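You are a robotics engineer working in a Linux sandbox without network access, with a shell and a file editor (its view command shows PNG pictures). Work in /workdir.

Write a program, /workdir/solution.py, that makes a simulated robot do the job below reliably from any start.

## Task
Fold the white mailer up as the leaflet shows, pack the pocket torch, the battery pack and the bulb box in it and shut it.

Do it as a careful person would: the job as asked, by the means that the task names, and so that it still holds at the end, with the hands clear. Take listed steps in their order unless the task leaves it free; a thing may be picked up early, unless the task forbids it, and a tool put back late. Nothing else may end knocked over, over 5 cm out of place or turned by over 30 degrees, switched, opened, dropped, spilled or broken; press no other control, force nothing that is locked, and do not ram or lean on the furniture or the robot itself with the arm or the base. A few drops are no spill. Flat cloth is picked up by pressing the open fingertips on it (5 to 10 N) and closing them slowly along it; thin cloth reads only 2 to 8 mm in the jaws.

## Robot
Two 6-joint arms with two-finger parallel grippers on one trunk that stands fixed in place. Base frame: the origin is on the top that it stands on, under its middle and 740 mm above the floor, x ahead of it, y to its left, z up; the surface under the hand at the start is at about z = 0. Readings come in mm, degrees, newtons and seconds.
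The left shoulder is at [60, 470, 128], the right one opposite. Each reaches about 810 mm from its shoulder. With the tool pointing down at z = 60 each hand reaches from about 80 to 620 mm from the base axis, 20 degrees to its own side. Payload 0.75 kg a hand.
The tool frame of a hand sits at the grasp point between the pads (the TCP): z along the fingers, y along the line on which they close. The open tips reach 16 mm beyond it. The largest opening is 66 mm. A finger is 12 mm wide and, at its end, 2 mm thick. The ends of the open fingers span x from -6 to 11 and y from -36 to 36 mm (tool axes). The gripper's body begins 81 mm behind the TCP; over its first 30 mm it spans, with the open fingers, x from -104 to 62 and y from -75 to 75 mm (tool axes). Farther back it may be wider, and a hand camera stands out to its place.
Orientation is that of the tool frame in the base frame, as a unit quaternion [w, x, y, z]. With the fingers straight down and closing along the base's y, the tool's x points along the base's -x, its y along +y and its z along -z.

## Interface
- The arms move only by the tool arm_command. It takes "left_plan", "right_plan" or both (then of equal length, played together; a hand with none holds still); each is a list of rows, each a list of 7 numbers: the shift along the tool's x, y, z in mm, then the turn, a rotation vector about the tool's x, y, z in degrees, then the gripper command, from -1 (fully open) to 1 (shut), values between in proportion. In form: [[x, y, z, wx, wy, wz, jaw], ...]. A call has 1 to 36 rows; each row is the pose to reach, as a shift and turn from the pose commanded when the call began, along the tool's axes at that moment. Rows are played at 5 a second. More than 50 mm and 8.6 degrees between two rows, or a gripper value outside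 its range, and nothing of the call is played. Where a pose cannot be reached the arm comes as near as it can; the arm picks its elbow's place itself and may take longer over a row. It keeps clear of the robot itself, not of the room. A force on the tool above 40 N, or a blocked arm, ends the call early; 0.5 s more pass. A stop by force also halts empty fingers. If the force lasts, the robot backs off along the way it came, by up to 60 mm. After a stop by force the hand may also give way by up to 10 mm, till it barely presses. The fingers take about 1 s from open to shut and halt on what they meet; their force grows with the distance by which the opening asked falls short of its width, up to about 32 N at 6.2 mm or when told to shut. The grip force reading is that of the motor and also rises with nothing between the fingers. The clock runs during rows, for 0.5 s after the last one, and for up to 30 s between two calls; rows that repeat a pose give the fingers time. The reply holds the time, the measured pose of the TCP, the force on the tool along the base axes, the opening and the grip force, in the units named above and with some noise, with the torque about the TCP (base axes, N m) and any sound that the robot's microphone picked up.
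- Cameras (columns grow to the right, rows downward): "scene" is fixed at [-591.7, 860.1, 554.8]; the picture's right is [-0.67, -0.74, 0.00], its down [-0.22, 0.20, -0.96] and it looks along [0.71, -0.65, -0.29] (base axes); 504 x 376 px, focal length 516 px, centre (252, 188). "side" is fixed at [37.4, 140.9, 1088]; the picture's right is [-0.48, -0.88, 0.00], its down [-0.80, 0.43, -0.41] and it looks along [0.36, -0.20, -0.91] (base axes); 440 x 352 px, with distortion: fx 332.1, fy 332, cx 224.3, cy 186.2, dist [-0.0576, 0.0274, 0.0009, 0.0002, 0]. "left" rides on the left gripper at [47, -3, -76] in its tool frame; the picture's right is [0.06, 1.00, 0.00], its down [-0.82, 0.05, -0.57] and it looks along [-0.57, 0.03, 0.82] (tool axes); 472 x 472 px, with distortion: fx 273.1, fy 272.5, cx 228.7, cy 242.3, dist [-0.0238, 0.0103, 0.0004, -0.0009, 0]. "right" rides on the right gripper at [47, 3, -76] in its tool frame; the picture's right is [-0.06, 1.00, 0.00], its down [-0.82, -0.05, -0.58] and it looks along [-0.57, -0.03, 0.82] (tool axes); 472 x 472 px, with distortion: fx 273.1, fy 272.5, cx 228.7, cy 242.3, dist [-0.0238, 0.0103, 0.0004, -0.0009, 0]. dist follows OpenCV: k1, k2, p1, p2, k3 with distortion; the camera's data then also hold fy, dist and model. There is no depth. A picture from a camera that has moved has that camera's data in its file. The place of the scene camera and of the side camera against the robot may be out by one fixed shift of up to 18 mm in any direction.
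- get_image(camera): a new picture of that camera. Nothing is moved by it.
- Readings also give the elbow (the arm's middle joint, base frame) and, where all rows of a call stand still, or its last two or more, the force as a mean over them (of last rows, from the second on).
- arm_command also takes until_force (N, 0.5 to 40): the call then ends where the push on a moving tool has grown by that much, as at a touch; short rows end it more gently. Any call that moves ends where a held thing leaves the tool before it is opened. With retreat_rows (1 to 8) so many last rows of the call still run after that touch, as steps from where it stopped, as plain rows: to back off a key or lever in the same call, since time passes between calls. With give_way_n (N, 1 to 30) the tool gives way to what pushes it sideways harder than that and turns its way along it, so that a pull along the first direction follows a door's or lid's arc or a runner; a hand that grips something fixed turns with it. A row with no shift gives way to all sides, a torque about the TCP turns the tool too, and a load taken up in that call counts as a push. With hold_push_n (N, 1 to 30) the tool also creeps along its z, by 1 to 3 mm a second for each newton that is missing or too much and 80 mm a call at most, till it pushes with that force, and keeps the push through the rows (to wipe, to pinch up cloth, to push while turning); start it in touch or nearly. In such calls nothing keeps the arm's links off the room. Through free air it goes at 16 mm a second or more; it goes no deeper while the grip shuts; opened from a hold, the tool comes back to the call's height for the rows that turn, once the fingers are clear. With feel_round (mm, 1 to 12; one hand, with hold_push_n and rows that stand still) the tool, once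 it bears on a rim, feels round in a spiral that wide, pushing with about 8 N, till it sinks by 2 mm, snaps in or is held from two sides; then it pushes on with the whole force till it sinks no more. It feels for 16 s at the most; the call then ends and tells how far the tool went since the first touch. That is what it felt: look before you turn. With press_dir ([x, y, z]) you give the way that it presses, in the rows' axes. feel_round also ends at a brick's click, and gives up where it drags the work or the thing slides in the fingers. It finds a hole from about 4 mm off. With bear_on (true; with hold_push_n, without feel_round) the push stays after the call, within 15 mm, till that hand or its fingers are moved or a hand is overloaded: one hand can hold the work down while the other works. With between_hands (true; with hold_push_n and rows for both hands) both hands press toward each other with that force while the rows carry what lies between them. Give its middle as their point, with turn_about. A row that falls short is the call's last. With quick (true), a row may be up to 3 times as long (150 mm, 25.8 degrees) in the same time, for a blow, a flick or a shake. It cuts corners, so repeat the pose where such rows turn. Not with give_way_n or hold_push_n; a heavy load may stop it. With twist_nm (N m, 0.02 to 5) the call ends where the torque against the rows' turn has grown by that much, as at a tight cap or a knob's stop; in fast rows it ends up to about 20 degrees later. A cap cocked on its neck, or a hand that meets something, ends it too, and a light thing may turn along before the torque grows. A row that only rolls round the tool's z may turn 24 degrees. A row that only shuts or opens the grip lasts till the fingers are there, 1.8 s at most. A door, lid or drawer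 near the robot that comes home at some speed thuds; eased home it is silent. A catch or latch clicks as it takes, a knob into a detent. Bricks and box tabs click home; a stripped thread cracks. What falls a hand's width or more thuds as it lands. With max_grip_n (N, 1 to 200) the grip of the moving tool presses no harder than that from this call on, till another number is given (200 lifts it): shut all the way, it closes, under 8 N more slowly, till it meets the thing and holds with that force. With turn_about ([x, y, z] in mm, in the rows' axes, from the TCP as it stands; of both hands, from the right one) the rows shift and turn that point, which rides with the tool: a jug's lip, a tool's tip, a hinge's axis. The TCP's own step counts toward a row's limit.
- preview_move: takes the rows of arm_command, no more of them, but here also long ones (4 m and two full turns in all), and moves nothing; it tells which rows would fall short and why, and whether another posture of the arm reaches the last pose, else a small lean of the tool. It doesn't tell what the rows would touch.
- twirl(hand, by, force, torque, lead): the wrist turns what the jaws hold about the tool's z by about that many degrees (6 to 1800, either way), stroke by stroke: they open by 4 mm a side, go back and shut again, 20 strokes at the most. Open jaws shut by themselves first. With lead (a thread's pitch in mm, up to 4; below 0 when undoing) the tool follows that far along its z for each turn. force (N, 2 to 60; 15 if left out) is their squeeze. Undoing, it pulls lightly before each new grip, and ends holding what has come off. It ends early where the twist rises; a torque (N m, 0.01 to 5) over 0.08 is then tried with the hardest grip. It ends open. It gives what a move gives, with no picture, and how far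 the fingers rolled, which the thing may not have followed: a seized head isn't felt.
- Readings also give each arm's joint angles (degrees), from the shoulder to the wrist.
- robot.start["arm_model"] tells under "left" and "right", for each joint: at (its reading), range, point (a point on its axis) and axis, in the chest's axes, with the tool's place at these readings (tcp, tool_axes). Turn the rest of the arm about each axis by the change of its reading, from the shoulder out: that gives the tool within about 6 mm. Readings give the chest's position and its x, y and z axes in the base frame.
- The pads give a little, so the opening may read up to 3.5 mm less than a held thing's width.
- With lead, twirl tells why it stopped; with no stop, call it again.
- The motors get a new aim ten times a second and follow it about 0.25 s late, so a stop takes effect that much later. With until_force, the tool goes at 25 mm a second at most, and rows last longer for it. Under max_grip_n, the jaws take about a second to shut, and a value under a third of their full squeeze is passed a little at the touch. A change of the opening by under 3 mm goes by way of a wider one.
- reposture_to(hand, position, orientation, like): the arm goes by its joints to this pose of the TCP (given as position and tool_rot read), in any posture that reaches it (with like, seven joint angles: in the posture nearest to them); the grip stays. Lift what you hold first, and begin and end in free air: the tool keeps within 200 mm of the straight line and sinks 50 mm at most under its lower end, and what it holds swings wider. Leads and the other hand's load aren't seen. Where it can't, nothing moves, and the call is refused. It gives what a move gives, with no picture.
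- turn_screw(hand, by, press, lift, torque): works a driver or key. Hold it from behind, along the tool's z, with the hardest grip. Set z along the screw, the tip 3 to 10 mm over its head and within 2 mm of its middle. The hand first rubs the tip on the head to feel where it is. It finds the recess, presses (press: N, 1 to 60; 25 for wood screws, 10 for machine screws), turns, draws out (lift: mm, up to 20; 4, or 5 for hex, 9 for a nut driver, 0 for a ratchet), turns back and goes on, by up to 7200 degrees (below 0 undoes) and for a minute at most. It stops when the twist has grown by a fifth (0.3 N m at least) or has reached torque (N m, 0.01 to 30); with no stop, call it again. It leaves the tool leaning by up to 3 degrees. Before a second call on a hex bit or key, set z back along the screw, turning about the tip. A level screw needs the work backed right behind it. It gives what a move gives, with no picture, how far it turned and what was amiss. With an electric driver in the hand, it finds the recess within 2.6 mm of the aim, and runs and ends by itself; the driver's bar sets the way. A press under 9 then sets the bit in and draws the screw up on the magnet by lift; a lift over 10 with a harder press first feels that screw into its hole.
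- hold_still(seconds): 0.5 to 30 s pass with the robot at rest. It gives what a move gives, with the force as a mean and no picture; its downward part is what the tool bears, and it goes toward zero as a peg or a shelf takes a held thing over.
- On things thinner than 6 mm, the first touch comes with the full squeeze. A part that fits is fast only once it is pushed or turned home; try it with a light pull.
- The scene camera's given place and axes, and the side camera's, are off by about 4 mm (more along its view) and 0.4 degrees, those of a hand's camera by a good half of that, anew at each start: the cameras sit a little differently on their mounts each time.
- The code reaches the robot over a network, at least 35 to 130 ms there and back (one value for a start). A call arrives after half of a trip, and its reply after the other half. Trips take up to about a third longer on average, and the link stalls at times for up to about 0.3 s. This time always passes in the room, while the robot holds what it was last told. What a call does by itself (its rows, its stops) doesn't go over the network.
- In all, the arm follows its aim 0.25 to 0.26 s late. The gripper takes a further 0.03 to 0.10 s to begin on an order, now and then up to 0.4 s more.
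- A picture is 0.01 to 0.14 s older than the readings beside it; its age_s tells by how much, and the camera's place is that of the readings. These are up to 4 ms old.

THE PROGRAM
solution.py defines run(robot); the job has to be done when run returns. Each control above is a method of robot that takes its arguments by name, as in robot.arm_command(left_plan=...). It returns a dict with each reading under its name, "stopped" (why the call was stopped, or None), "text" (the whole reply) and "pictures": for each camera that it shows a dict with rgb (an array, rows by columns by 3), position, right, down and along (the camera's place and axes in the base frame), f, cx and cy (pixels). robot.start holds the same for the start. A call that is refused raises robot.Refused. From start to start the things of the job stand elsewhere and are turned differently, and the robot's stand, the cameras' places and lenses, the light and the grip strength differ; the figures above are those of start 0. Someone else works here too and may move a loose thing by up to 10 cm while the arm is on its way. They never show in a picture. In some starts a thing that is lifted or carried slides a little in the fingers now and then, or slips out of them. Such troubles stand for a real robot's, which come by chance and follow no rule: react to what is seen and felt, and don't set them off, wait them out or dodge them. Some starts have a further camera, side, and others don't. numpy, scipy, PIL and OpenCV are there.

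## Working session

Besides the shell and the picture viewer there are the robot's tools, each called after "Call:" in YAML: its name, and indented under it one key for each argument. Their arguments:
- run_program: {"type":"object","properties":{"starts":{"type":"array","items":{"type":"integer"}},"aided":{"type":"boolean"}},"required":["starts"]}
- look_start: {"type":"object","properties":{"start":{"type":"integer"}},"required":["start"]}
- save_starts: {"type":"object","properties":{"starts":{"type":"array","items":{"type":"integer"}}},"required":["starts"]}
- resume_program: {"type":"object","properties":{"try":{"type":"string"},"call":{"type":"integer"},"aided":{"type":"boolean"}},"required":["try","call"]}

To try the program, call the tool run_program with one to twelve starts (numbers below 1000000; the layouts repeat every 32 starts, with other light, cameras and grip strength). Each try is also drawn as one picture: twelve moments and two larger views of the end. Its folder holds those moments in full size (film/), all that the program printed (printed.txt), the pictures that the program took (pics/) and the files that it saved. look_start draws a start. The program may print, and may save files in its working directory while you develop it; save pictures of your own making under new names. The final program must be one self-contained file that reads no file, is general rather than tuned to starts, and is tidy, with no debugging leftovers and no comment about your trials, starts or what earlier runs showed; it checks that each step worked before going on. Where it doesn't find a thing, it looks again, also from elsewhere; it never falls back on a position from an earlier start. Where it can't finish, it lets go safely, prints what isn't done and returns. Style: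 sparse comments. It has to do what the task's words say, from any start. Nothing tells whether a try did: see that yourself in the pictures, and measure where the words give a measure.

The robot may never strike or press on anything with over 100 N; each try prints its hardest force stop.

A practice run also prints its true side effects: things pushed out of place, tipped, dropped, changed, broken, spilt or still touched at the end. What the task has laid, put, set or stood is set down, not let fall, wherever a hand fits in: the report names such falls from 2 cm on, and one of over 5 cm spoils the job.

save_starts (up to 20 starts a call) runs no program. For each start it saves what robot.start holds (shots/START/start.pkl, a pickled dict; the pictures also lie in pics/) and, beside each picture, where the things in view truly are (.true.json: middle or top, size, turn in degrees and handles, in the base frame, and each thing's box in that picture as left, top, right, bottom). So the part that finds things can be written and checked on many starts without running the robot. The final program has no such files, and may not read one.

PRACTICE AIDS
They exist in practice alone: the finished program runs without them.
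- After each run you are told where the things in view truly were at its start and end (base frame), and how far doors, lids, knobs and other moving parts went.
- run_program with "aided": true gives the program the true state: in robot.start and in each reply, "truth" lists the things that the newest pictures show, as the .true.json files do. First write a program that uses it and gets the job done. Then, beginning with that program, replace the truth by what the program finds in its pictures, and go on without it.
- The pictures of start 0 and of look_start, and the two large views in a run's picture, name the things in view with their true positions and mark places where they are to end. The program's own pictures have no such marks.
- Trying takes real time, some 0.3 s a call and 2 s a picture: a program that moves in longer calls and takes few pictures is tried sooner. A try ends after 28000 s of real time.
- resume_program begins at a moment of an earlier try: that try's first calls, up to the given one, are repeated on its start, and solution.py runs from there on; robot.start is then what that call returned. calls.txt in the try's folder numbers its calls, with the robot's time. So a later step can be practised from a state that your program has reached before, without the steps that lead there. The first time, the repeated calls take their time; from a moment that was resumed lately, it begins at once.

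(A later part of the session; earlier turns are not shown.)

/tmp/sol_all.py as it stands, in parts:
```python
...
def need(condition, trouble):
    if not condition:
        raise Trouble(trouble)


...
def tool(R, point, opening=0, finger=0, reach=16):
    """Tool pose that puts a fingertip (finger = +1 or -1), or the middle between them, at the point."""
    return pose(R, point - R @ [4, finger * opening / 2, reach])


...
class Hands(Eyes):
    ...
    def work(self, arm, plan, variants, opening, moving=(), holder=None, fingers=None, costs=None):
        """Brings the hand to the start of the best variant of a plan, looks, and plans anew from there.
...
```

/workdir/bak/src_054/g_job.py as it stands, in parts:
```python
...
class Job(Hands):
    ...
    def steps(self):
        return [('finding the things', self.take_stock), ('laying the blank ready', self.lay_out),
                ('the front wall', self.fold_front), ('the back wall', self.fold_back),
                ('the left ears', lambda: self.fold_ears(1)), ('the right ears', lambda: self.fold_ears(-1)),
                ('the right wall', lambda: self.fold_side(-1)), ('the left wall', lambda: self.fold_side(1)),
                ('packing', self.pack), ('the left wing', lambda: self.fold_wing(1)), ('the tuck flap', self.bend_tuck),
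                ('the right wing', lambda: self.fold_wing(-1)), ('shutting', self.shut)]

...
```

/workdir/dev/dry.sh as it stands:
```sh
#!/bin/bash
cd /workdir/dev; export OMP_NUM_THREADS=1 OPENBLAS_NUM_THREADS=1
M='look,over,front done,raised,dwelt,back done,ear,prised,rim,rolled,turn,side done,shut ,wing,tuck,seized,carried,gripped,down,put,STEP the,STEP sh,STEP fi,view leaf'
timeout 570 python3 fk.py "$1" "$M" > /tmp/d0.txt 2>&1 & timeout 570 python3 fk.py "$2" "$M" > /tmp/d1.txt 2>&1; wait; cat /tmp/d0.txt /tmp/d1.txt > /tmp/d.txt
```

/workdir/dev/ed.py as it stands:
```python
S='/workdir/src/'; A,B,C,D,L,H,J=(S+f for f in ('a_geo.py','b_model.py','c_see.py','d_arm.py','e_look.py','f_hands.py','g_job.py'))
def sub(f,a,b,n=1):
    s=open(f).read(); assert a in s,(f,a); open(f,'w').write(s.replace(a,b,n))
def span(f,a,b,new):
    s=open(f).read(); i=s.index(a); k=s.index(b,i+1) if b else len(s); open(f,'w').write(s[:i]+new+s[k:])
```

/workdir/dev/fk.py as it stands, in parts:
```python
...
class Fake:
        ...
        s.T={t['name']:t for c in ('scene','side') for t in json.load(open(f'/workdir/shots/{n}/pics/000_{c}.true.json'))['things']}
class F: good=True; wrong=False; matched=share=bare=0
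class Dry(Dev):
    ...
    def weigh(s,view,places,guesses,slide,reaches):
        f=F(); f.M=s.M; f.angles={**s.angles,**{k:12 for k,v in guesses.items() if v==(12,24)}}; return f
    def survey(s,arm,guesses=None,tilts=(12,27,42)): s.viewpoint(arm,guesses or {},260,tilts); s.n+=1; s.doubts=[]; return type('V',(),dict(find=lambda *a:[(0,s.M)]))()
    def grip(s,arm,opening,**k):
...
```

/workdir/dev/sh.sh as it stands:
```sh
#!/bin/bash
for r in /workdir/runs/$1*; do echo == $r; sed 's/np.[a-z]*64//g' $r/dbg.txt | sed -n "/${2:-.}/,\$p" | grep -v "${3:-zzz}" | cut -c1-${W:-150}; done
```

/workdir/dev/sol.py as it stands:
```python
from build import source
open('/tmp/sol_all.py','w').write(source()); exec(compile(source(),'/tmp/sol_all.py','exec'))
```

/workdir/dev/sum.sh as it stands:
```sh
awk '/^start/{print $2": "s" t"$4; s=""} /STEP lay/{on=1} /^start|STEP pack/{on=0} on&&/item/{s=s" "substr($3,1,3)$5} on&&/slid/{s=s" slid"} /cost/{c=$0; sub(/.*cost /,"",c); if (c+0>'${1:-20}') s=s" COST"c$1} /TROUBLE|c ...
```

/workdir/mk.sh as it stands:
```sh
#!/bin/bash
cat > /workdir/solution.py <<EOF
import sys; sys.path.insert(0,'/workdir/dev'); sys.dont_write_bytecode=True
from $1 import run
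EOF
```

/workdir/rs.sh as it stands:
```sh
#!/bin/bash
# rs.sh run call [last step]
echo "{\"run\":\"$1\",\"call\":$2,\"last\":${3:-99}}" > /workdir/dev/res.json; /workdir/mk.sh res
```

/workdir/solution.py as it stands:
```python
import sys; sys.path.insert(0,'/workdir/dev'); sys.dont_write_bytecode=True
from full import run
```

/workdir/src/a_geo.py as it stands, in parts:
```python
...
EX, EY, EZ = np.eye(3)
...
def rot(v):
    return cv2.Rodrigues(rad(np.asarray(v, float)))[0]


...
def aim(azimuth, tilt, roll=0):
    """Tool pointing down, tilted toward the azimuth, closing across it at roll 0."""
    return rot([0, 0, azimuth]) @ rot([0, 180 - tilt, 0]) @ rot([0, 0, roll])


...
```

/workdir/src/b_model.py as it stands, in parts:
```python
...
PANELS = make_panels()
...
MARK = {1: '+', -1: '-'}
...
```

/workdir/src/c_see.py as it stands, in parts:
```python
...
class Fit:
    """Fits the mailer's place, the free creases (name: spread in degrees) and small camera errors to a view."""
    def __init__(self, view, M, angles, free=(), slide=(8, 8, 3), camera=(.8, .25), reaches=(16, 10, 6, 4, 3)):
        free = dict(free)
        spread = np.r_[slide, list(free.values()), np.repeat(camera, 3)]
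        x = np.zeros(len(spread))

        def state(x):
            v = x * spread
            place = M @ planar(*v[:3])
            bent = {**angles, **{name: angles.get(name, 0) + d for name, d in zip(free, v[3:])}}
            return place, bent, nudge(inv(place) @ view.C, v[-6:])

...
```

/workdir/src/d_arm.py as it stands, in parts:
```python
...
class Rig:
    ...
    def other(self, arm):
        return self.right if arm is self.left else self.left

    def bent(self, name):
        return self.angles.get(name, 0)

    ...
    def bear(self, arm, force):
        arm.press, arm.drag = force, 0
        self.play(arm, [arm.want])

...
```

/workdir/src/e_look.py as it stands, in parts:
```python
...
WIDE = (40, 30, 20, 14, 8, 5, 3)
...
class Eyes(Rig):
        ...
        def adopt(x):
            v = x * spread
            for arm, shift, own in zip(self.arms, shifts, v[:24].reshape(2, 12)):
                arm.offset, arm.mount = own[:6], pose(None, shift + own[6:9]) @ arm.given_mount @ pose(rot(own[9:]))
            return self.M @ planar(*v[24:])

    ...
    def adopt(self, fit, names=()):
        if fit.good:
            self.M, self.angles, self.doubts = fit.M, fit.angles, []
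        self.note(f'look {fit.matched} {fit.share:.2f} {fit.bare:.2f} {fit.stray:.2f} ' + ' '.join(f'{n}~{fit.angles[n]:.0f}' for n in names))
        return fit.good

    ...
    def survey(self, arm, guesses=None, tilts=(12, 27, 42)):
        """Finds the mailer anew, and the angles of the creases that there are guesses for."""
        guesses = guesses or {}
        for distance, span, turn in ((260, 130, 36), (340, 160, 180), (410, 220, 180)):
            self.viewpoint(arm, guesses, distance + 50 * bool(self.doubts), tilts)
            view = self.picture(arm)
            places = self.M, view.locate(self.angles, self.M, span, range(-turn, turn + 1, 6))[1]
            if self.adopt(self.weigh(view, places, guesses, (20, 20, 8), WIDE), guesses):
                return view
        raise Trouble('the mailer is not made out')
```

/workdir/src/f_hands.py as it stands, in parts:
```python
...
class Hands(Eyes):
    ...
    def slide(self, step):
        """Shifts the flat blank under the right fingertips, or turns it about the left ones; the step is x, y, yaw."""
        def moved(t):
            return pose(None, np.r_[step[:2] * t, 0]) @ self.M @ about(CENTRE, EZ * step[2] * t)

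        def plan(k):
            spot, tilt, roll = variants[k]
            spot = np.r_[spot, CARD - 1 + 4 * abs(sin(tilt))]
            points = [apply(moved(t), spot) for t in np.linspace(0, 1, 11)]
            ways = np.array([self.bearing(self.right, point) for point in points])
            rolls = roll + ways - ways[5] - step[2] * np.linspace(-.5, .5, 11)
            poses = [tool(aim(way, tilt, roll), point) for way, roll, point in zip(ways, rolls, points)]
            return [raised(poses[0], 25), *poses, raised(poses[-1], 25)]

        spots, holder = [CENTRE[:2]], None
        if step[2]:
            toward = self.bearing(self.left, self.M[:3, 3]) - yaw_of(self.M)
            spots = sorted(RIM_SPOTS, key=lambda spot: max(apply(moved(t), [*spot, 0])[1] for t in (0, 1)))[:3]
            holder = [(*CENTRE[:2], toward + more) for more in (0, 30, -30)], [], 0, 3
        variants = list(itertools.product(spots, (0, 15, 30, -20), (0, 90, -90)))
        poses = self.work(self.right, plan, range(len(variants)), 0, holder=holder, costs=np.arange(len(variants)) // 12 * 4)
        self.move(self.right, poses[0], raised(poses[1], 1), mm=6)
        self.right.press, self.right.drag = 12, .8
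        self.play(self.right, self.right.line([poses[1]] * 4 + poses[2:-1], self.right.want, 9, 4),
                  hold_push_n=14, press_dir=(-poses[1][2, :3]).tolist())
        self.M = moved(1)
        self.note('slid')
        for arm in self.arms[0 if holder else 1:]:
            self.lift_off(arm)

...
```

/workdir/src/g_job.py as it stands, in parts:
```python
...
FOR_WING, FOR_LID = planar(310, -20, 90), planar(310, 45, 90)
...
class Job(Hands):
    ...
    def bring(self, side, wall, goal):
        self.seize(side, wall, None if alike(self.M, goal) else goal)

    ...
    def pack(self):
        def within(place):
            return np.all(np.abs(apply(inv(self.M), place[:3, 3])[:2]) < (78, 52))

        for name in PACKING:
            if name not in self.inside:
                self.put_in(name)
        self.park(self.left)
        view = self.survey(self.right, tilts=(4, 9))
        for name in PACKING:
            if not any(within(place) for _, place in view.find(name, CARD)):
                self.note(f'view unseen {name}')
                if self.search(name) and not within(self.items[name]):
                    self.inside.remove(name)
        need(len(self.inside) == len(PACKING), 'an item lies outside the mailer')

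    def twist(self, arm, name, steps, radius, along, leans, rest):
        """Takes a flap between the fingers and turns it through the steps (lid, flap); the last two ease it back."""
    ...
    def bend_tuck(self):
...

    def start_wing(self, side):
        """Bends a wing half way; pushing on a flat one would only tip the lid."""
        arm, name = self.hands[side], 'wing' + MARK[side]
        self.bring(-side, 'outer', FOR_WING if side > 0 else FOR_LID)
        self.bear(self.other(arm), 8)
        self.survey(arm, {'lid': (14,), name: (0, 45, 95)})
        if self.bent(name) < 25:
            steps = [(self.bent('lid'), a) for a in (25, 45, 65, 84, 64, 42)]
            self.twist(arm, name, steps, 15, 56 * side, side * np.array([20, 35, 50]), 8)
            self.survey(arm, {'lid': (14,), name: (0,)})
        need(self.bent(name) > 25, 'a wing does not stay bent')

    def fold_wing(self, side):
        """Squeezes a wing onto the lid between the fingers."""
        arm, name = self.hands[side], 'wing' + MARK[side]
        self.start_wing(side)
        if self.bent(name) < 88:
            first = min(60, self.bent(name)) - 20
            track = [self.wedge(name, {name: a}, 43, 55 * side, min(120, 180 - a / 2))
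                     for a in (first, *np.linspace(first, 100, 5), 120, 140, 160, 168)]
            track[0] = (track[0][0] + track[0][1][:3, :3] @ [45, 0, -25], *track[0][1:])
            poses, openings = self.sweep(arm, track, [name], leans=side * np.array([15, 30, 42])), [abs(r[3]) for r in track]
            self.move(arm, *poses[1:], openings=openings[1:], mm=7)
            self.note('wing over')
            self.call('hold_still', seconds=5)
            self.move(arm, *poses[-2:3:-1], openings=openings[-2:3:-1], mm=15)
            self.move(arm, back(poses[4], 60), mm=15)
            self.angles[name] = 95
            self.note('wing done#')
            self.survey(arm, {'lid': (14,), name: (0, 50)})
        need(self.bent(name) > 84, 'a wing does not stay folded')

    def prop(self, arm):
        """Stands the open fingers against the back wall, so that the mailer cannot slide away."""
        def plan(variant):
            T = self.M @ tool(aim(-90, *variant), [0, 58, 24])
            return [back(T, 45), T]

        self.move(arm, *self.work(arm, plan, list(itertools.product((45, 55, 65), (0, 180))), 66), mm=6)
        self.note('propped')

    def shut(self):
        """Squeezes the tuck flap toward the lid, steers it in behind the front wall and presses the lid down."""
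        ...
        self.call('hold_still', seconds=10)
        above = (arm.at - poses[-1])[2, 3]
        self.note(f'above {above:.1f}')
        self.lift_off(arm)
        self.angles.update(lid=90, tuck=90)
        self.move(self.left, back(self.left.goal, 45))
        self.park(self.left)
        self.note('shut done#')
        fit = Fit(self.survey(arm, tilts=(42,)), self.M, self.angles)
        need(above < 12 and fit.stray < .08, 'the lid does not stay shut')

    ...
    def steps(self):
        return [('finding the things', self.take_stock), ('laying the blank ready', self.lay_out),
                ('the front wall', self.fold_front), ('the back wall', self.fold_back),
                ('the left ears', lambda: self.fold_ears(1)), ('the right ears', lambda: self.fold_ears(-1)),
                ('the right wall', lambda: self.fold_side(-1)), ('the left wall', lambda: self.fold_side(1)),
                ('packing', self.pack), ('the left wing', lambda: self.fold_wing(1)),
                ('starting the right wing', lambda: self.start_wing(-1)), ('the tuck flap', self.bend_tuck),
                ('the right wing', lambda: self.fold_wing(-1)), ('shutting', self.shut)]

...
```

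```bash
cd /workdir/dev; cat > /tmp/e.py <<'EOF'
import sys; sys.path.insert(0,'/workdir/dev')
from ed import *
sub(L,"""            if self.adopt(self.weigh(view, places, guesses, (20, 20, 8), WIDE), guesses):
                return view
""","""            fit = self.weigh(view, places, guesses, (20, 20, 8), WIDE)
            if self.adopt(fit, guesses):
                return fit
""")
sub(C,"        free = dict(free)\n","        self.view, free = view, dict(free)\n")
sub(J,"view = self.survey(self.right, tilts=(4, 9))","view = self.survey(self.right, tilts=(4, 9)).view")
sub(J,"""        fit = Fit(self.survey(arm, tilts=(42,)), self.M, self.angles)
        need(above < 12 and fit.stray < .08,""","""        need(self.survey(arm, tilts=(42,)).stray < .08 and above < 12,""")
f='/workdir/dev/fk.py'
sub(f,"return type('V',(),dict(find=lambda *a:[(0,s.M)]))()","f=F(); f.view=type('V',(),dict(find=lambda *a:[(0,s.M)]))(); return f")
sub(f,"matched=share=bare=0","matched=share=bare=stray=0")
EOF
python3 /tmp/e.py; sed -i 's/side done,shut ,wing,tuck,/side done,shut ,wing,tuck,propped,/' dry.sh; WHY=18 TOP=2 ./dry.sh '[9]' '[12]'; sh sum.sh; grep -n "TROUBLE\|Error" /tmp/d.txt | head; sed -n '/STEP packing/,$p' /tmp/d0.txt | tail -32 | cut -c1-150
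```

```text
9:     close 15 left -4 STEP finding the things poc(318,93) poc(525,205) bat(334,-423) bat(225,-500) slid slid slid COST27:235 COST27:276 COST26:329 COST27:361 COST37:469 COST26:508 t870
12:  poc(327,112) poc(390,205) bul(424,-448) bul(525,-500) slid slid slid slid slid COST27:278 COST27:319 COST27:372 COST24:405 COST37:513 COST26:552 t932
301 STEP packing: l(85,-20,105) e(0,0,0) F(0,0,0) clock 522
308 work [15  1] cost 2:
325 item pocket torch: (525,205)
      1 fast 6 room 22 q5 86 clear 4 at 5/6 sph2 4 vs (12,-54,66) q(52,46,46,21,104,-35)
      0 fast 6 room 23 q5 85 clear 4 at 5/6 sph0 4 vs (12,-54,66) q(52,44,49,21,103,144)
329 work -90 cost 26:
342 work [15  1] cost 2:
357 item battery pack: (225,-500)
      0 fast 4 room 31 q5 72 clear 6 at 5/6 sph9 6 vs (-60,48,222) q(59,35,61,3,86,58)
      0 the right hand cannot reach [319. -28. 113.] q(59,35,61,-177,-86,-122)
361 work 180 cost 27:
377 item bulb box: (426,-396)
381 work 180 cost 12:
396 work [15  1] cost 2:
407 work [35 -1] cost 4:
422 work [ 0 90 15] cost 6:
435 STEP starting the right wing: l(9,38,285) e(0,0,0) F(0,0,0) clock 703
441 work [-30   1] cost 9:
452 work [-35   1] cost 4:
      3 fast 6 room 34 q5 41 clear -2 at 18/27 sph5 -2 vs (-102,36,150) q(52,2,98,47,50,-55)
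      3 fast 6 room 22 q5 41 clear -2 at 18/27 sph5 -2 vs (-102,36,150) q(52,2,98,-133,-50,125)
469 work [40  1] cost 37:
488 work [  0 -90 -15] cost 6:
      1 fast 3 room 39 q5 60 clear 5 at 0/4 sph7 5 vs (-45,310,220) q(89,24,100,129,-66,116)
      1 fast 3 room 42 q5 60 clear 5 at 0/4 sph7 5 vs (-45,310,220) q(89,24,100,-51,66,-64)
508 work [ 45 180] cost 26:
512 work [  0 -90  30] cost 6:
534 above -0.0: r(0,-43,59) e(0,0,0) F(0,0,2)
The mailer is folded, packed and shut.
start 9 time 870 calls 548 cpu 23
```

```bash
cd /workdir/dev; cat > /tmp/e.py <<'EOF'
import sys; sys.path.insert(0,'/workdir/dev')
from ed import *
sub(J,"""            T = self.M @ tool(aim(-90, *variant), [0, 58, 24])
""","""            T = self.M @ tool(rot(EY * variant[0]) @ aim(-90, *variant[1:]), [0, 58, 32])
""")
sub(J,"list(itertools.product((45, 55, 65), (0, 180))), 66)","list(itertools.product((0, 20, 35), (45, 55), (0, 180))), 66)")
EOF
python3 /tmp/e.py
cat > tg.py <<'EOF'
from fk import *
import hx
hx.out=lambda *a:print(*a,flush=True)
os.chdir('/tmp')
def go(order,label):
    print('==',label)
    j=Dry(Fake(9)); j.marks=False; j.quiet=('look','wing','tuck','seized','carried','shut','propped','above','work [15','work [-30')
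    j.M=FOR_WING; j.angles={n:90 for n in PANELS if n not in ('floor','lid','tuck','wing+','wing-')}; j.angles.update(lid=0,tuck=14)
    for f in order:
        try: f(j)
        except Trouble as t: print('T',t)
wl=lambda j:j.fold_wing(1); wr=lambda j:j.fold_wing(-1); sr=lambda j:j.start_wing(-1); tk=lambda j:j.bend_tuck(); sh=lambda j:j.shut()
go([wl,sr,tk,wr,sh],'wl sr tk wr sh'); go([wl,wr,tk],'wl wr tk'); go([wl,tk,wr],'wl tk wr')
EOF
WHY=18 TOP=2 python3 tg.py | cut -c1-140
```

```text
== wl sr tk wr sh
  3 work [30  1] cost 1:
 11 work [50 -1] cost 3:
 26 work [ 0 90 15] cost 6:
 56 work [-50   1] cost 3:
      1 fast 6 room 26 q5 55 clear 0 at 17/26 sph5 0 vs (-96,36,150) q(52,11,81,37,66,-42)
      1 fast 6 room 11 q5 55 clear 0 at 17/26 sph5 0 vs (-96,36,150) q(52,11,81,-143,-66,138)
 73 work [40  1] cost 32:
 92 work [  0 -90 -15] cost 6:
111 work [ 20  45 180] cost 6:
115 work [  0 -90  30] cost 5:
== wl wr tk
  3 work [30  1] cost 1:
 11 work [50 -1] cost 3:
 26 work [ 0 90 15] cost 6:
 56 work [-50   1] cost 3:
 71 work [  0 -90 -15] cost 6:
      1 fast 6 room 11 q5 55 clear -6 at 17/26 sph0 -6 vs (-72,0,114) q(52,11,81,-143,-66,138)
      1 fast 6 room 26 q5 55 clear -6 at 17/26 sph0 -6 vs (-72,0,114) q(52,11,81,37,66,-42)
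 88 work [40 -1] cost 45:
== wl tk wr
  3 work [30  1] cost 1:
 11 work [50 -1] cost 3:
 26 work [ 0 90 15] cost 6:
 55 work [40  1] cost 17:
 74 work [-35   1] cost 4:
 88 work [  0 -90 -15] cost 6:
```

```bash
cd /workdir/dev; cat > /tmp/e.py <<'EOF'
import sys; sys.path.insert(0,'/workdir/dev')
from ed import *
span(J,"    def start_wing","        if self.bent(name) < 88:",'''    def fold_wing(self, side):
        """Bends a wing half way, as pushing on a flat one would only tip the lid, then squeezes it onto the lid."""
        arm, name = self.hands[side], 'wing' + MARK[side]
        self.bring(-side, 'outer', FOR_WING if side > 0 else FOR_LID)
        self.bear(self.other(arm), 8)
        self.survey(arm, {'lid': (14,), name: (0, 45, 95)})
        if self.bent(name) < 25:
            steps = [(self.bent('lid'), a) for a in (25, 45, 65, 84, 64, 42)]
            self.twist(arm, name, steps, 15, 56 * side, side * np.array([20, 35, 50]), 8)
            self.survey(arm, {'lid': (14,), name: (0,)})
        need(self.bent(name) > 25, 'a wing does not stay bent')
''')
sub(J,"""lambda: self.fold_wing(1)),
                ('starting the right wing', lambda: self.start_wing(-1)), ('the tuck flap', self.bend_tuck),""","""lambda: self.fold_wing(1)), ('the tuck flap', self.bend_tuck),""")
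EOF
python3 /tmp/e.py; ./dry.sh '[9]' '[]'; sh sum.sh; W=200 sh sh.sh 055_start76 'STEP laying' | sed -n '1,45p' | grep -n -B6 -A3 '!!'; cd ..; ./rs.sh 055_start72 495
```

```text
9:     close 15 left -4 STEP finding the things poc(318,93) poc(525,205) bat(334,-423) bat(225,-500) slid slid slid COST27:235 COST27:276 COST26:329 COST27:361 t865
27-126 look 439 0.96 0.00 : M(-2,0,0)
28-126 view steps [  0.    0.    0.    0.    0.  -59.1 -54.1 116.8   0. ]: M(-2,0,0)
29-126 work 10 cost 2: M(-2,0,0)
30-129 work hold [   0.    54.  -128.3] 40 0 cost 4: M(-2,0,0)
31-134 look 60 0.81 0.00 : M(-1,2,0)
32-141 look 111 0.60 0.00 : M(2,1,0)
33:  143 !! stopped in row 35 (right hand): the force on the tool passed its limit at 40 N (the readings are from after the stop); the commanded pose is now the measured one
34-144 TROUBLE stopped in row 35 (right hand): the force on the tool passed its limit at 40 N (the readings are from after the stop); the commanded pose is now the measured one: M(-35,39,-55) r(-158,86,4
35-150 STEP laying the blank ready: M(-31,36,-54) r(-141,85,56) e(0,1,0) F(-1,1,-3) clock 201
36-157 look 687 0.88 0.00 : M(0,1,1)
```

Call:
resume_program:
  try: "055_start72"
  call: 495
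  aided: true

```text
start 72: the program ran to its end; ended at 842 s after 52 calls; force stops 1, the hardest at 40 N; side effects: none; picture: runs/056_start72/film.png
truly, at the start (base frame, mm): white mailer middle [242.0, -116.0, 2.0], turned 39.0 degrees; pocket torch middle [437.0, 149.0, 9.0], turned 155.0 degrees; white mailer inside top [240.0, -113.0, 3.0], turned 39.0 degrees; battery pack middle [192.0, -331.0, 8.0], turned -56.0 degrees; bulb box middle [438.0, -428.0, 8.0], turned -8.0 degrees; lens disc middle [408.0, 435.0, 9.0], turned -90.0 degrees; reflector cup middle [328.0, 435.0, 12.0], turned -90.0 degrees; driver block middle [503.0, 440.0, 13.0], turned -90.0 degrees; lens disc middle [408.0, 360.0, 9.0], turned -90.0 degrees; alloy thumb nut middle [483.0, 380.0, 9.0], turned 90.0 degrees; reflector cup middle [328.0, 360.0, 12.0], turned -90.0 degrees; lamp module middle [258.0, 435.0, 8.0], turned -90.0 degrees; lamp module middle [258.0, 360.0, 8.0], turned -90.0 degrees; lens disc middle [408.0, 285.0, 9.0], turned -90.0 degrees; alloy thumb nut middle [533.0, 335.0, 9.0], turned 90.0 degrees; reflector cup middle [328.0, 285.0, 12.0], turned -90.0 degrees
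truly, at the end (base frame, mm): white mailer middle [181.0, -124.0, 2.0], turned 5.0 degrees; pocket torch middle [266.0, 35.0, 12.0], turned 90.0 degrees; white mailer inside top [181.0, -120.0, 3.0], turned 5.0 degrees; battery pack middle [319.0, -26.0, 10.0], turned -88.0 degrees; bulb box middle [311.0, -83.0, 11.0], turned -1.0 degrees; reflector cup middle [328.0, 360.0, 12.0], turned -90.0 degrees; reflector cup middle [328.0, 435.0, 12.0], turned -90.0 degrees; lens disc middle [408.0, 360.0, 9.0], turned -90.0 degrees; lens disc middle [408.0, 435.0, 9.0], turned -90.0 degrees; lamp module middle [258.0, 360.0, 8.0], turned -90.0 degrees; reflector cup middle [328.0, 285.0, 12.0], turned -90.0 degrees; white mailer right front ear middle [295.0, -198.0, 2.0], turned to 0.1 degrees (shut 90.0, open 0.0); lamp module middle [258.0, 435.0, 8.0], turned -90.0 degrees; lens disc middle [408.0, 285.0, 9.0], turned -90.0 degrees; alloy thumb nut middle [483.0, 380.0, 9.0], turned 90.0 degrees; lamp module middle [258.0, 285.0, 8.0], turned -90.0 degrees
truly, parts that move: white mailer back wall turns from 90 (shut) to 0 (open) degrees: -0 at the start, -0.1 to 0.1 on the way, 0 at the end; white mailer left back ear turns from 90 (shut) to 0 (open) degrees: 0 at the start, 0 to 0.4 on the way, 0.4 at the end; white mailer left outer wall turns from 90 (shut) to 0 (open) degrees: -0 at the start, -0.1 to 0.2 on the way, -0 at the end; white mailer front wall turns from 90 (shut) to 0 (open) degrees: 0 at the start, 0 to 0.1 on the way, 0 at the end; white mailer left wall top turns from 90 (shut) to 0 (open) degrees: 0 at the start, 0 to 0.6 on the way, 0.6 at the end; white mailer left front ear turns from 90 (shut) to 0 (open) degrees: -0 at the start, -0 to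 0.2 on the way, 0.1 at the end; white mailer left inner wall turns from 90 (shut) to 0 (open) degrees: 0 at the start, 0 to 0 on the way, 0 at the end; white mailer left lid wing turns from 90 (shut) to 0 (open) degrees: 0 at the start, 0 to 0.3 on the way, 0.3 at the end
At the left wing: the mailer is not made out
At the left wing: the mailer is not made out
At the left wing: the mailer is not made out
At the left wing: the mailer is not made out
At the left wing: the mailer is not made out
Not done: the left wing, the tuck flap, the right wing, shutting
```

```bash
cd /workdir/dev; cat > /tmp/e.py <<'EOF'
import sys; sys.path.insert(0,'/workdir/dev')
from ed import *
sub(H,"self.right.want, 9, 4)","self.right.want, 6, 3)")
sub(H,"""        poses = self.work(self.right, plan, range(len(variants)), 0, holder=holder, costs=np.arange(len(variants)) // 12 * 4)
""","""        costs = [4 * (k // 12) + 3 * (variant[1] < 0) for k, variant in enumerate(variants)]
        poses = self.work(self.right, plan, range(len(variants)), 0, holder=holder, costs=costs)
""")
EOF
python3 /tmp/e.py; ./dry.sh '[1]' '[18]'; sh sum.sh; cd ..; ./mk.sh full; cp -r src bak/src_057
```

```text
1:  poc(307,119) poc(405,190) slid slid slid slid slid COST27:268 COST27:309 COST27:362 COST27:395 t925
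18:  poc(386,130) poc(450,220) slid slid slid slid slid COST27:265 COST27:306 COST27:359 COST25:392 t916
```

Call:
run_program:
  starts: [104,105,114,116,117,127]
  aided: true

```text
start 104: the program ran to its end; ended at 1070 s after 678 calls; force stops 0; side effects: none; picture: runs/057_start104/film.png
truly, at the start (base frame, mm): white mailer middle [242.0, -116.0, 2.0], turned 39.0 degrees; pocket torch middle [437.0, 149.0, 9.0], turned 155.0 degrees; white mailer inside top [240.0, -113.0, 3.0], turned 39.0 degrees; battery pack middle [192.0, -331.0, 8.0], turned -56.0 degrees; bulb box middle [438.0, -428.0, 8.0], turned -8.0 degrees; lens disc middle [408.0, 435.0, 9.0], turned -90.0 degrees; reflector cup middle [328.0, 435.0, 12.0], turned -90.0 degrees; driver block middle [503.0, 440.0, 13.0], turned -90.0 degrees; lens disc middle [408.0, 360.0, 9.0], turned -90.0 degrees; alloy thumb nut middle [483.0, 380.0, 9.0], turned 90.0 degrees; reflector cup middle [328.0, 360.0, 12.0], turned -90.0 degrees; lamp module middle [258.0, 435.0, 8.0], turned -90.0 degrees; lamp module middle [258.0, 360.0, 8.0], turned -90.0 degrees; lens disc middle [408.0, 285.0, 9.0], turned -90.0 degrees; alloy thumb nut middle [533.0, 335.0, 9.0], turned 90.0 degrees; reflector cup middle [328.0, 285.0, 12.0], turned -90.0 degrees
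truly, at the end (base frame, mm): white mailer middle [351.0, -10.0, 2.0], turned 65.0 degrees; pocket torch middle [319.0, 17.0, 12.0], turned 63.0 degrees; white mailer inside top [348.0, -8.0, 3.0], turned 65.0 degrees; battery pack middle [353.0, 0.0, 11.0], turned -110.0 degrees; bulb box middle [339.0, -57.0, 11.0], turned -25.0 degrees; reflector cup middle [328.0, 360.0, 12.0], turned -90.0 degrees; reflector cup middle [328.0, 435.0, 12.0], turned -90.0 degrees; lens disc middle [408.0, 360.0, 9.0], turned -90.0 degrees; lens disc middle [408.0, 435.0, 9.0], turned -90.0 degrees; reflector cup middle [328.0, 285.0, 12.0], turned -90.0 degrees; lamp module middle [258.0, 360.0, 8.0], turned -90.0 degrees; lamp module middle [258.0, 435.0, 8.0], turned -90.0 degrees; lens disc middle [408.0, 285.0, 9.0], turned -90.0 degrees; alloy thumb nut middle [483.0, 380.0, 9.0], turned 90.0 degrees; lamp module middle [258.0, 285.0, 8.0], turned -90.0 degrees; driver block middle [503.0, 440.0, 13.0], turned -90.0 degrees
truly, parts that move: white mailer left back ear turns from 90 (shut) to 0 (open) degrees: 0 at the start, -19.3 to 146.5 on the way, 89.5 at the end; white mailer left outer wall turns from 90 (shut) to 0 (open) degrees: -0 at the start, -0.1 to 90.4 on the way, 89.6 at the end; white mailer back wall turns from 90 (shut) to 0 (open) degrees: -0 at the start, -0 to 144.7 on the way, 91.2 at the end; white mailer left wall top turns from 90 (shut) to 0 (open) degrees: 0 at the start, -0.3 to 95.6 on the way, 86.3 at the end; white mailer left front ear turns from 90 (shut) to 0 (open) degrees: -0 at the start, -31.1 to 147.7 on the way, 89.4 at the end; white mailer left inner wall turns from 90 (shut) to 0 (open) degrees: 0 at the start, 0 to 110.7 on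 the way, 93 at the end; white mailer left lid wing turns from 90 (shut) to 0 (open) degrees: 0 at the start, 0 to 163.2 on the way, 94.1 at the end; white mailer front wall turns from 90 (shut) to 0 (open) degrees: 0 at the start, 0 to 147.8 on the way, 86.7 at the end
At shutting: the lid does not stay shut
At shutting: the left hand has no way to work at [406. -41.  46.]
At shutting: the left hand has no way to work at [407. -41.  46.]
At shutting: the left hand has no way to work at [407. -41.  46.]
At shutting: the left hand has no way to work at [407. -41.  46.]
Not done: shutting

start 105: the program ran to its end; ended at 1182 s after 726 calls; force stops 0; side effects: none; picture: runs/057_start105/film.png
truly, at the start (base frame, mm): white mailer middle [174.0, -313.0, 2.0], turned -5.0 degrees; pocket torch middle [318.0, 93.0, 9.0], turned -18.0 degrees; white mailer inside top [175.0, -309.0, 3.0], turned -5.0 degrees; battery pack middle [334.0, -423.0, 8.0], turned -133.0 degrees; bulb box middle [426.0, -397.0, 8.0], turned 92.0 degrees; driver block middle [453.0, 440.0, 13.0], turned -90.0 degrees; lens disc middle [358.0, 435.0, 9.0], turned -90.0 degrees; alloy thumb nut middle [433.0, 380.0, 9.0], turned 90.0 degrees; lens disc middle [358.0, 360.0, 9.0], turned -90.0 degrees; reflector cup middle [278.0, 435.0, 12.0], turned -90.0 degrees; alloy thumb nut middle [483.0, 335.0, 9.0], turned 90.0 degrees; reflector cup middle [278.0, 360.0, 12.0], turned -90.0 degrees; lens disc middle [358.0, 285.0, 9.0], turned -90.0 degrees; switch cap middle [438.0, 285.0, 8.0], turned -90.0 degrees; lamp module middle [208.0, 435.0, 8.0], turned -90.0 degrees; lamp module middle [208.0, 360.0, 8.0], turned -90.0 degrees
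truly, at the end (base frame, mm): white mailer middle [306.0, 4.0, 2.0], turned 50.0 degrees; pocket torch middle [286.0, 28.0, 12.0], turned -127.0 degrees; white mailer inside top [303.0, 7.0, 3.0], turned 50.0 degrees; battery pack middle [324.0, -11.0, 11.0], turned 49.0 degrees; bulb box middle [284.0, -52.0, 11.0], turned -40.0 degrees; lens disc middle [358.0, 360.0, 9.0], turned -90.0 degrees; lens disc middle [358.0, 435.0, 9.0], turned -90.0 degrees; reflector cup middle [278.0, 360.0, 12.0], turned -90.0 degrees; alloy thumb nut middle [433.0, 380.0, 9.0], turned 90.0 degrees; reflector cup middle [278.0, 435.0, 12.0], turned -90.0 degrees; lens disc middle [358.0, 285.0, 9.0], turned -90.0 degrees; driver block middle [453.0, 440.0, 13.0], turned -90.0 degrees; reflector cup middle [278.0, 285.0, 12.0], turned -90.0 degrees; switch cap middle [438.0, 285.0, 8.0], turned -90.0 degrees; lamp module middle [208.0, 360.0, 8.0], turned -90.0 degrees; alloy thumb nut middle [483.0, 335.0, 9.0], turned 90.0 degrees
truly, parts that move: white mailer back wall turns from 90 (shut) to 0 (open) degrees: -0 at the start, -0.1 to 144.5 on the way, 91.2 at the end; white mailer lid turns from 90 (shut) to 0 (open) degrees: -0 at the start, -10.1 to 23.7 on the way, 8.6 at the end; white mailer left back ear turns from 90 (shut) to 0 (open) degrees: 0 at the start, -18.6 to 137.2 on the way, 89.5 at the end; white mailer right back ear turns from 90 (shut) to 0 (open) degrees: 0 at the start, -18.6 to 123.2 on the way, 89.5 at the end; white mailer left lid wing turns from 90 (shut) to 0 (open) degrees: 0 at the start, -0.3 to 163.3 on the way, 93.8 at the end; white mailer right lid wing turns from 90 (shut) to 0 (open) degrees: 0 at the start, 0 to 164.5 on the way,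 94.6 at the end; white mailer tuck flap turns from 90 (shut) to 0 (open) degrees: -0 at the start, -0 to 138.7 on the way, 78.9 at the end; white mailer left outer wall turns from 90 (shut) to 0 (open) degrees: -0 at the start, -0.4 to 90.4 on the way, 89.7 at the end
At the left ears: an ear does not stay in
At shutting: the lid does not stay shut
At shutting: the left hand has no way to work at [357.  26.  46.]
At shutting: the left hand has no way to work at [403.  82.  46.]
At shutting: the left hand has no way to work at [412.  71.  46.]
At shutting: the mailer is not made out
Not done: shutting

start 114: the program ran to its end; ended at 963 s after 600 calls; force stops 1, the hardest at 43 N; side effects: none; picture: runs/057_start114/film.png
truly, at the start (base frame, mm): white mailer middle [259.0, -73.0, 2.0], turned 106.0 degrees; pocket torch middle [386.0, 130.0, 9.0], turned -5.0 degrees; white mailer inside top [256.0, -74.0, 3.0], turned 106.0 degrees; battery pack middle [318.0, -478.0, 8.0], turned 93.0 degrees; bulb box middle [514.0, -350.0, 8.0], turned -102.0 degrees; lens disc middle [408.0, 435.0, 9.0], turned -90.0 degrees; reflector cup middle [328.0, 435.0, 12.0], turned -90.0 degrees; driver block middle [503.0, 440.0, 13.0], turned -90.0 degrees; lens disc middle [408.0, 360.0, 9.0], turned -90.0 degrees; alloy thumb nut middle [483.0, 380.0, 9.0], turned 90.0 degrees; reflector cup middle [328.0, 360.0, 12.0], turned -90.0 degrees; lamp module middle [258.0, 435.0, 8.0], turned -90.0 degrees; lamp module middle [258.0, 360.0, 8.0], turned -90.0 degrees; white mailer left inner wall middle [311.0, -255.0, 2.0], turned to 0.0 degrees (shut 90.0, open 0.0); lens disc middle [408.0, 285.0, 9.0], turned -90.0 degrees; alloy thumb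 nut middle [533.0, 335.0, 9.0], turned 90.0 degrees
truly, at the end (base frame, mm): white mailer middle [303.0, -77.0, 2.0], turned 94.0 degrees; pocket torch middle [442.0, 212.0, 9.0], turned -33.0 degrees; white mailer inside top [299.0, -77.0, 3.0], turned 94.0 degrees; battery pack middle [318.0, -478.0, 8.0], turned 93.0 degrees; bulb box middle [514.0, -350.0, 8.0], turned -102.0 degrees; reflector cup middle [328.0, 360.0, 12.0], turned -90.0 degrees; reflector cup middle [328.0, 435.0, 12.0], turned -90.0 degrees; lens disc middle [408.0, 360.0, 9.0], turned -90.0 degrees; lamp module middle [258.0, 360.0, 8.0], turned -90.0 degrees; lens disc middle [408.0, 435.0, 9.0], turned -90.0 degrees; lamp module middle [258.0, 435.0, 8.0], turned -90.0 degrees; reflector cup middle [328.0, 285.0, 12.0], turned -90.0 degrees; white mailer left wall top middle [312.0, -208.0, 52.0], turned to 9.3 degrees (shut 90.0, open 0.0); white mailer left inner wall middle [311.0, -188.0, 78.0], turned to 74.0 degrees (shut 90.0, open 0.0); lens disc middle [408.0, 285.0, 9.0], turned -90.0 degrees; lamp module middle [258.0, 285.0, 8.0], turned -90.0 degrees
truly, parts that move: white mailer left inner wall turns from 90 (shut) to 0 (open) degrees: 0 at the start, 0 to 127 on the way, 74 at the end; white mailer back wall turns from 90 (shut) to 0 (open) degrees: -0 at the start, -0.1 to 145.6 on the way, 85.7 at the end; white mailer left back ear turns from 90 (shut) to 0 (open) degrees: 0 at the start, -21.6 to 136.4 on the way, 82.8 at the end; white mailer lid turns from 90 (shut) to 0 (open) degrees: -0 at the start, -0 to 10.7 on the way, 1.4 at the end; white mailer left lid wing turns from 90 (shut) to 0 (open) degrees: 0 at the start, 0 to 1.4 on the way, 0.1 at the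 end; white mailer right back ear turns from 90 (shut) to 0 (open) degrees: 0 at the start, -21.6 to 132.3 on the way, 75.2 at the end; white mailer left outer wall turns from 90 (shut) to 0 (open) degrees: -0 at the start, -0.1 to 90.4 on the way, 49.4 at the end; white mailer right lid wing turns from 90 (shut) to 0 (open) degrees: 0 at the start, 0 to 0.2 on the way, 0.1 at the end
At the right wall: the tabs of a side wall do not click home
At the right wall: the mailer is not where it was
At the right wall: the mailer is not where it was
At the right wall: stopped in row 8 (right hand): the force on the tool passed its limit at 43 N (the readings are from after the stop); the commanded pose is now the measured one
At the right wall: the mailer is not where it was
Not done: the right wall, the left wall, packing, the left wing, the tuck flap, the right wing, shutting

start 116: the program ran to its end; ended at 1211 s after 748 calls; force stops 1, the hardest at 40 N; side effects: none; picture: runs/057_start116/film.png
truly, at the start (base frame, mm): white mailer middle [243.0, -184.0, 2.0], turned 176.0 degrees; pocket torch middle [257.0, 221.0, 9.0], turned -165.0 degrees; white mailer inside top [243.0, -188.0, 3.0], turned 176.0 degrees; battery pack middle [301.0, -515.0, 8.0], turned -118.0 degrees; bulb box middle [442.0, -452.0, 8.0], turned 88.0 degrees; driver block middle [453.0, 440.0, 13.0], turned -90.0 degrees; lens disc middle [358.0, 435.0, 9.0], turned -90.0 degrees; alloy thumb nut middle [433.0, 380.0, 9.0], turned 90.0 degrees; white mailer left lid wing middle [330.0, -358.0, 2.0], turned to 0.0 degrees (shut 90.0, open 0.0); lens disc middle [358.0, 360.0, 9.0], turned -90.0 degrees; reflector cup middle [278.0, 435.0, 12.0], turned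 -90.0 degrees; white mailer lid middle [230.0, -350.0, 2.0], turned to -0.0 degrees (shut 90.0, open 0.0); white mailer tuck flap middle [224.0, -429.0, 2.0], turned to -0.0 degrees (shut 90.0, open 0.0); white mailer left back ear middle [345.0, -275.0, 2.0], turned to 0.0 degrees (shut 90.0, open 0.0); alloy thumb nut middle [483.0, 335.0, 9.0], turned 90.0 degrees; reflector cup middle [278.0, 360.0, 12.0], turned -90.0 degrees
truly, at the end (base frame, mm): white mailer middle [322.0, 49.0, 2.0], turned 92.0 degrees; pocket torch middle [293.0, 59.0, 12.0], turned -88.0 degrees; white mailer inside top [318.0, 49.0, 3.0], turned 92.0 degrees; battery pack middle [334.0, 70.0, 11.0], turned 91.0 degrees; bulb box middle [335.0, 8.0, 11.0], turned 3.0 degrees; lens disc middle [358.0, 360.0, 9.0], turned -90.0 degrees; lens disc middle [358.0, 435.0, 9.0], turned -90.0 degrees; reflector cup middle [278.0, 360.0, 12.0], turned -90.0 degrees; alloy thumb nut middle [433.0, 380.0, 9.0], turned 90.0 degrees; reflector cup middle [278.0, 435.0, 12.0], turned -90.0 degrees; lens disc middle [358.0, 285.0, 9.0], turned -90.0 degrees; reflector cup middle [278.0, 285.0, 12.0], turned -90.0 degrees; driver block middle [453.0, 440.0, 13.0], turned -90.0 degrees; switch cap middle [438.0, 285.0, 8.0], turned -90.0 degrees; lamp module middle [208.0, 360.0, 8.0], turned -90.0 degrees; alloy thumb nut middle [483.0, 335.0, 9.0], turned 90.0 degrees
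truly, parts that move: white mailer left lid wing turns from 90 (shut) to 0 (open) degrees: 0 at the start, -0.2 to 165 on the way, 94.8 at the end; white mailer lid turns from 90 (shut) to 0 (open) degrees: -0 at the start, -8.9 to 84.8 on the way, 71.9 at the end; white mailer tuck flap turns from 90 (shut) to 0 (open) degrees: -0 at the start, -0 to 130.5 on the way, 98.4 at the end; white mailer left back ear turns from 90 (shut) to 0 (open) degrees: 0 at the start, -19.2 to 141 on the way, 89.5 at the end; white mailer back wall turns from 90 (shut) to 0 (open) degrees: -0 at the start, -0 to 144.7 on the way, 91.2 at the end; white mailer right back ear turns from 90 (shut) to 0 (open) degrees: 0 at the start, -19.2 to 135.7 on the way, 89.5 at the end; white mailer right outer wall turns from 90 (shut) to 0 (open) degrees: -0 at the start, -0.1 to 90.4 on the way, 89.6 at the end; white mailer right lid wing turns from 90 (shut) to 0 (open) degrees: 0 at the start, -0.7 to 161 on the way, 95.7 at the end
At laying the blank ready: stopped in row 10 (right hand): the force on the tool passed its limit at 40 N (the readings are from after the stop); the commanded pose is now the measured one
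The mailer is folded, packed and shut.

start 117: the program ran to its end; ended at 1179 s after 738 calls; force stops 1, the hardest at 40 N; side effects: none; picture: runs/057_start117/film.png
truly, at the start (base frame, mm): white mailer middle [176.0, -196.0, 2.0], turned -96.0 degrees; pocket torch middle [297.0, 142.0, 9.0], turned -131.0 degrees; white mailer inside top [180.0, -196.0, 3.0], turned -96.0 degrees; battery pack middle [424.0, -351.0, 8.0], turned 49.0 degrees; bulb box middle [308.0, -428.0, 8.0], turned -13.0 degrees; driver block middle [453.0, 440.0, 13.0], turned -90.0 degrees; lens disc middle [358.0, 435.0, 9.0], turned -90.0 degrees; alloy thumb nut middle [433.0, 380.0, 9.0], turned 90.0 degrees; lens disc middle [358.0, 360.0, 9.0], turned -90.0 degrees; reflector cup middle [278.0, 435.0, 12.0], turned -90.0 degrees; white mailer right lid wing middle [331.0, -313.0, 2.0], turned to 0.0 degrees (shut 90.0, open 0.0); alloy thumb nut middle [483.0, 335.0, 9.0], turned 90.0 degrees; reflector cup middle [278.0, 360.0, 12.0], turned -90.0 degrees; white mailer right back ear middle [247.0, -312.0, 2.0], turned to 0.0 degrees (shut 90.0, open 0.0); lens disc middle [358.0, 285.0, 9.0], turned -90.0 degrees; switch cap middle [438.0, 285.0, 8.0], turned -90.0 degrees
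truly, at the end (base frame, mm): white mailer middle [327.0, 50.0, 2.0], turned 94.0 degrees; pocket torch middle [299.0, 65.0, 12.0], turned -87.0 degrees; white mailer inside top [323.0, 49.0, 3.0], turned 94.0 degrees; battery pack middle [346.0, 73.0, 11.0], turned 89.0 degrees; bulb box middle [342.0, 13.0, 11.0], turned 4.0 degrees; lens disc middle [358.0, 360.0, 9.0], turned -90.0 degrees; lens disc middle [358.0, 435.0, 9.0], turned -90.0 degrees; reflector cup middle [278.0, 360.0, 12.0], turned -90.0 degrees; reflector cup middle [278.0, 435.0, 12.0], turned -90.0 degrees; alloy thumb nut middle [433.0, 380.0, 9.0], turned 90.0 degrees; lens disc middle [358.0, 285.0, 9.0], turned -90.0 degrees; reflector cup middle [278.0, 285.0, 12.0], turned -90.0 degrees; driver block middle [453.0, 440.0, 13.0], turned -90.0 degrees; lamp module middle [208.0, 360.0, 8.0], turned -90.0 degrees; switch cap middle [438.0, 285.0, 8.0], turned -90.0 degrees; lamp module middle [208.0, 435.0, 8.0], turned -90.0 degrees
truly, parts that move: white mailer right lid wing turns from 90 (shut) to 0 (open) degrees: 0 at the start, 0 to 164.2 on the way, 94.7 at the end; white mailer right back ear turns from 90 (shut) to 0 (open) degrees: 0 at the start, -17.4 to 136.5 on the way, 89.5 at the end; white mailer right outer wall turns from 90 (shut) to 0 (open) degrees: -0 at the start, -0.1 to 90.4 on the way, 89.6 at the end; white mailer right wall top turns from 90 (shut) to 0 (open) degrees: 0 at the start, -0.6 to 92.1 on the way, 83.8 at the end; white mailer back wall turns from 90 (shut) to 0 (open) degrees: -0 at the start, -0.1 to 144 on the way, 91.2 at the end; white mailer lid turns from 90 (shut) to 0 (open) degrees: -0 at the start, -7.3 to 91.4 on the way, 90.2 at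 the end; white mailer front wall turns from 90 (shut) to 0 (open) degrees: 0 at the start, 0 to 147.3 on the way, 87.5 at the end; white mailer left back ear turns from 90 (shut) to 0 (open) degrees: 0 at the start, -17.4 to 143.8 on the way, 89.5 at the end
At laying the blank ready: stopped in row 4 (right hand): the force on the tool passed its limit at 40 N (the readings are from after the stop); the commanded pose is now the measured one
The mailer is folded, packed and shut.

start 127: the program ran to its end; ended at 919 s after 580 calls; force stops 0; side effects: none; picture: runs/057_start127/film.png
truly, at the start (base frame, mm): white mailer middle [239.0, -272.0, 2.0], turned 79.0 degrees; pocket torch middle [338.0, 85.0, 9.0], turned 165.0 degrees; white mailer inside top [235.0, -271.0, 3.0], turned 79.0 degrees; battery pack middle [475.0, -352.0, 8.0], turned 18.0 degrees; bulb box middle [319.0, -499.0, 8.0], turned 66.0 degrees; lens disc middle [408.0, 435.0, 9.0], turned -90.0 degrees; reflector cup middle [328.0, 435.0, 12.0], turned -90.0 degrees; driver block middle [503.0, 440.0, 13.0], turned -90.0 degrees; lens disc middle [408.0, 360.0, 9.0], turned -90.0 degrees; alloy thumb nut middle [483.0, 380.0, 9.0], turned 90.0 degrees; reflector cup middle [328.0, 360.0, 12.0], turned -90.0 degrees; white mailer left front ear middle [300.0, -393.0, 2.0], turned to -0.0 degrees (shut 90.0, open 0.0); lamp module middle [258.0, 435.0, 8.0], turned -90.0 degrees; white mailer left inner wall middle [204.0, -458.0, 2.0], turned to 0.0 degrees (shut 90.0, open 0.0); white mailer left wall top middle [210.0, -424.0, 2.0], turned to 0.0 degrees (shut 90.0, open 0.0); lamp module middle [258.0, 360.0, 8.0], turned -90.0 degrees
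truly, at the end (base frame, mm): white mailer middle [495.0, 43.0, 2.0], turned 68.0 degrees; pocket torch middle [461.0, 65.0, 12.0], turned 66.0 degrees; white mailer inside top [492.0, 44.0, 3.0], turned 68.0 degrees; battery pack middle [489.0, 66.0, 11.0], turned -117.0 degrees; bulb box middle [483.0, 2.0, 11.0], turned -21.0 degrees; reflector cup middle [328.0, 360.0, 12.0], turned -90.0 degrees; reflector cup middle [328.0, 435.0, 12.0], turned -90.0 degrees; lens disc middle [408.0, 360.0, 9.0], turned -90.0 degrees; lamp module middle [258.0, 360.0, 8.0], turned -90.0 degrees; lens disc middle [408.0, 435.0, 9.0], turned -90.0 degrees; reflector cup middle [328.0, 285.0, 12.0], turned -90.0 degrees; lamp module middle [258.0, 435.0, 8.0], turned -90.0 degrees; lens disc middle [408.0, 285.0, 9.0], turned -90.0 degrees; lamp module middle [258.0, 285.0, 8.0], turned -90.0 degrees; alloy thumb nut middle [483.0, 380.0, 9.0], turned 90.0 degrees; driver block middle [503.0, 440.0, 13.0], turned -90.0 degrees
truly, parts that move: white mailer left front ear turns from 90 (shut) to 0 (open) degrees: -0 at the start, -31.7 to 147.2 on the way, 89.5 at the end; white mailer left inner wall turns from 90 (shut) to 0 (open) degrees: 0 at the start, 0 to 106.5 on the way, 97 at the end; white mailer left wall top turns from 90 (shut) to 0 (open) degrees: 0 at the start, -0.3 to 91.3 on the way, 82.2 at the end; white mailer left outer wall turns from 90 (shut) to 0 (open) degrees: -0 at the start, -0.1 to 90.4 on the way, 89.6 at the end; white mailer front wall turns from 90 (shut) to 0 (open) degrees: 0 at the start, 0 to 147.9 on the way, 89.6 at the end; white mailer left back ear turns from 90 (shut) to 0 (open) degrees: 0 at the start, -17.7 to 144.1 on the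 way, 89.5 at the end; white mailer back wall turns from 90 (shut) to 0 (open) degrees: -0 at the start, -0.1 to 144.1 on the way, 91.2 at the end; white mailer right back ear turns from 90 (shut) to 0 (open) degrees: 0 at the start, -17.7 to 140.3 on the way, 89.5 at the end
At the tuck flap: the mailer is not made out
At the tuck flap: the mailer is not made out
At the tuck flap: the mailer is not made out
At the tuck flap: the mailer is not made out
At the tuck flap: the mailer is not made out
Not done: the tuck flap, the right wing, shutting
```

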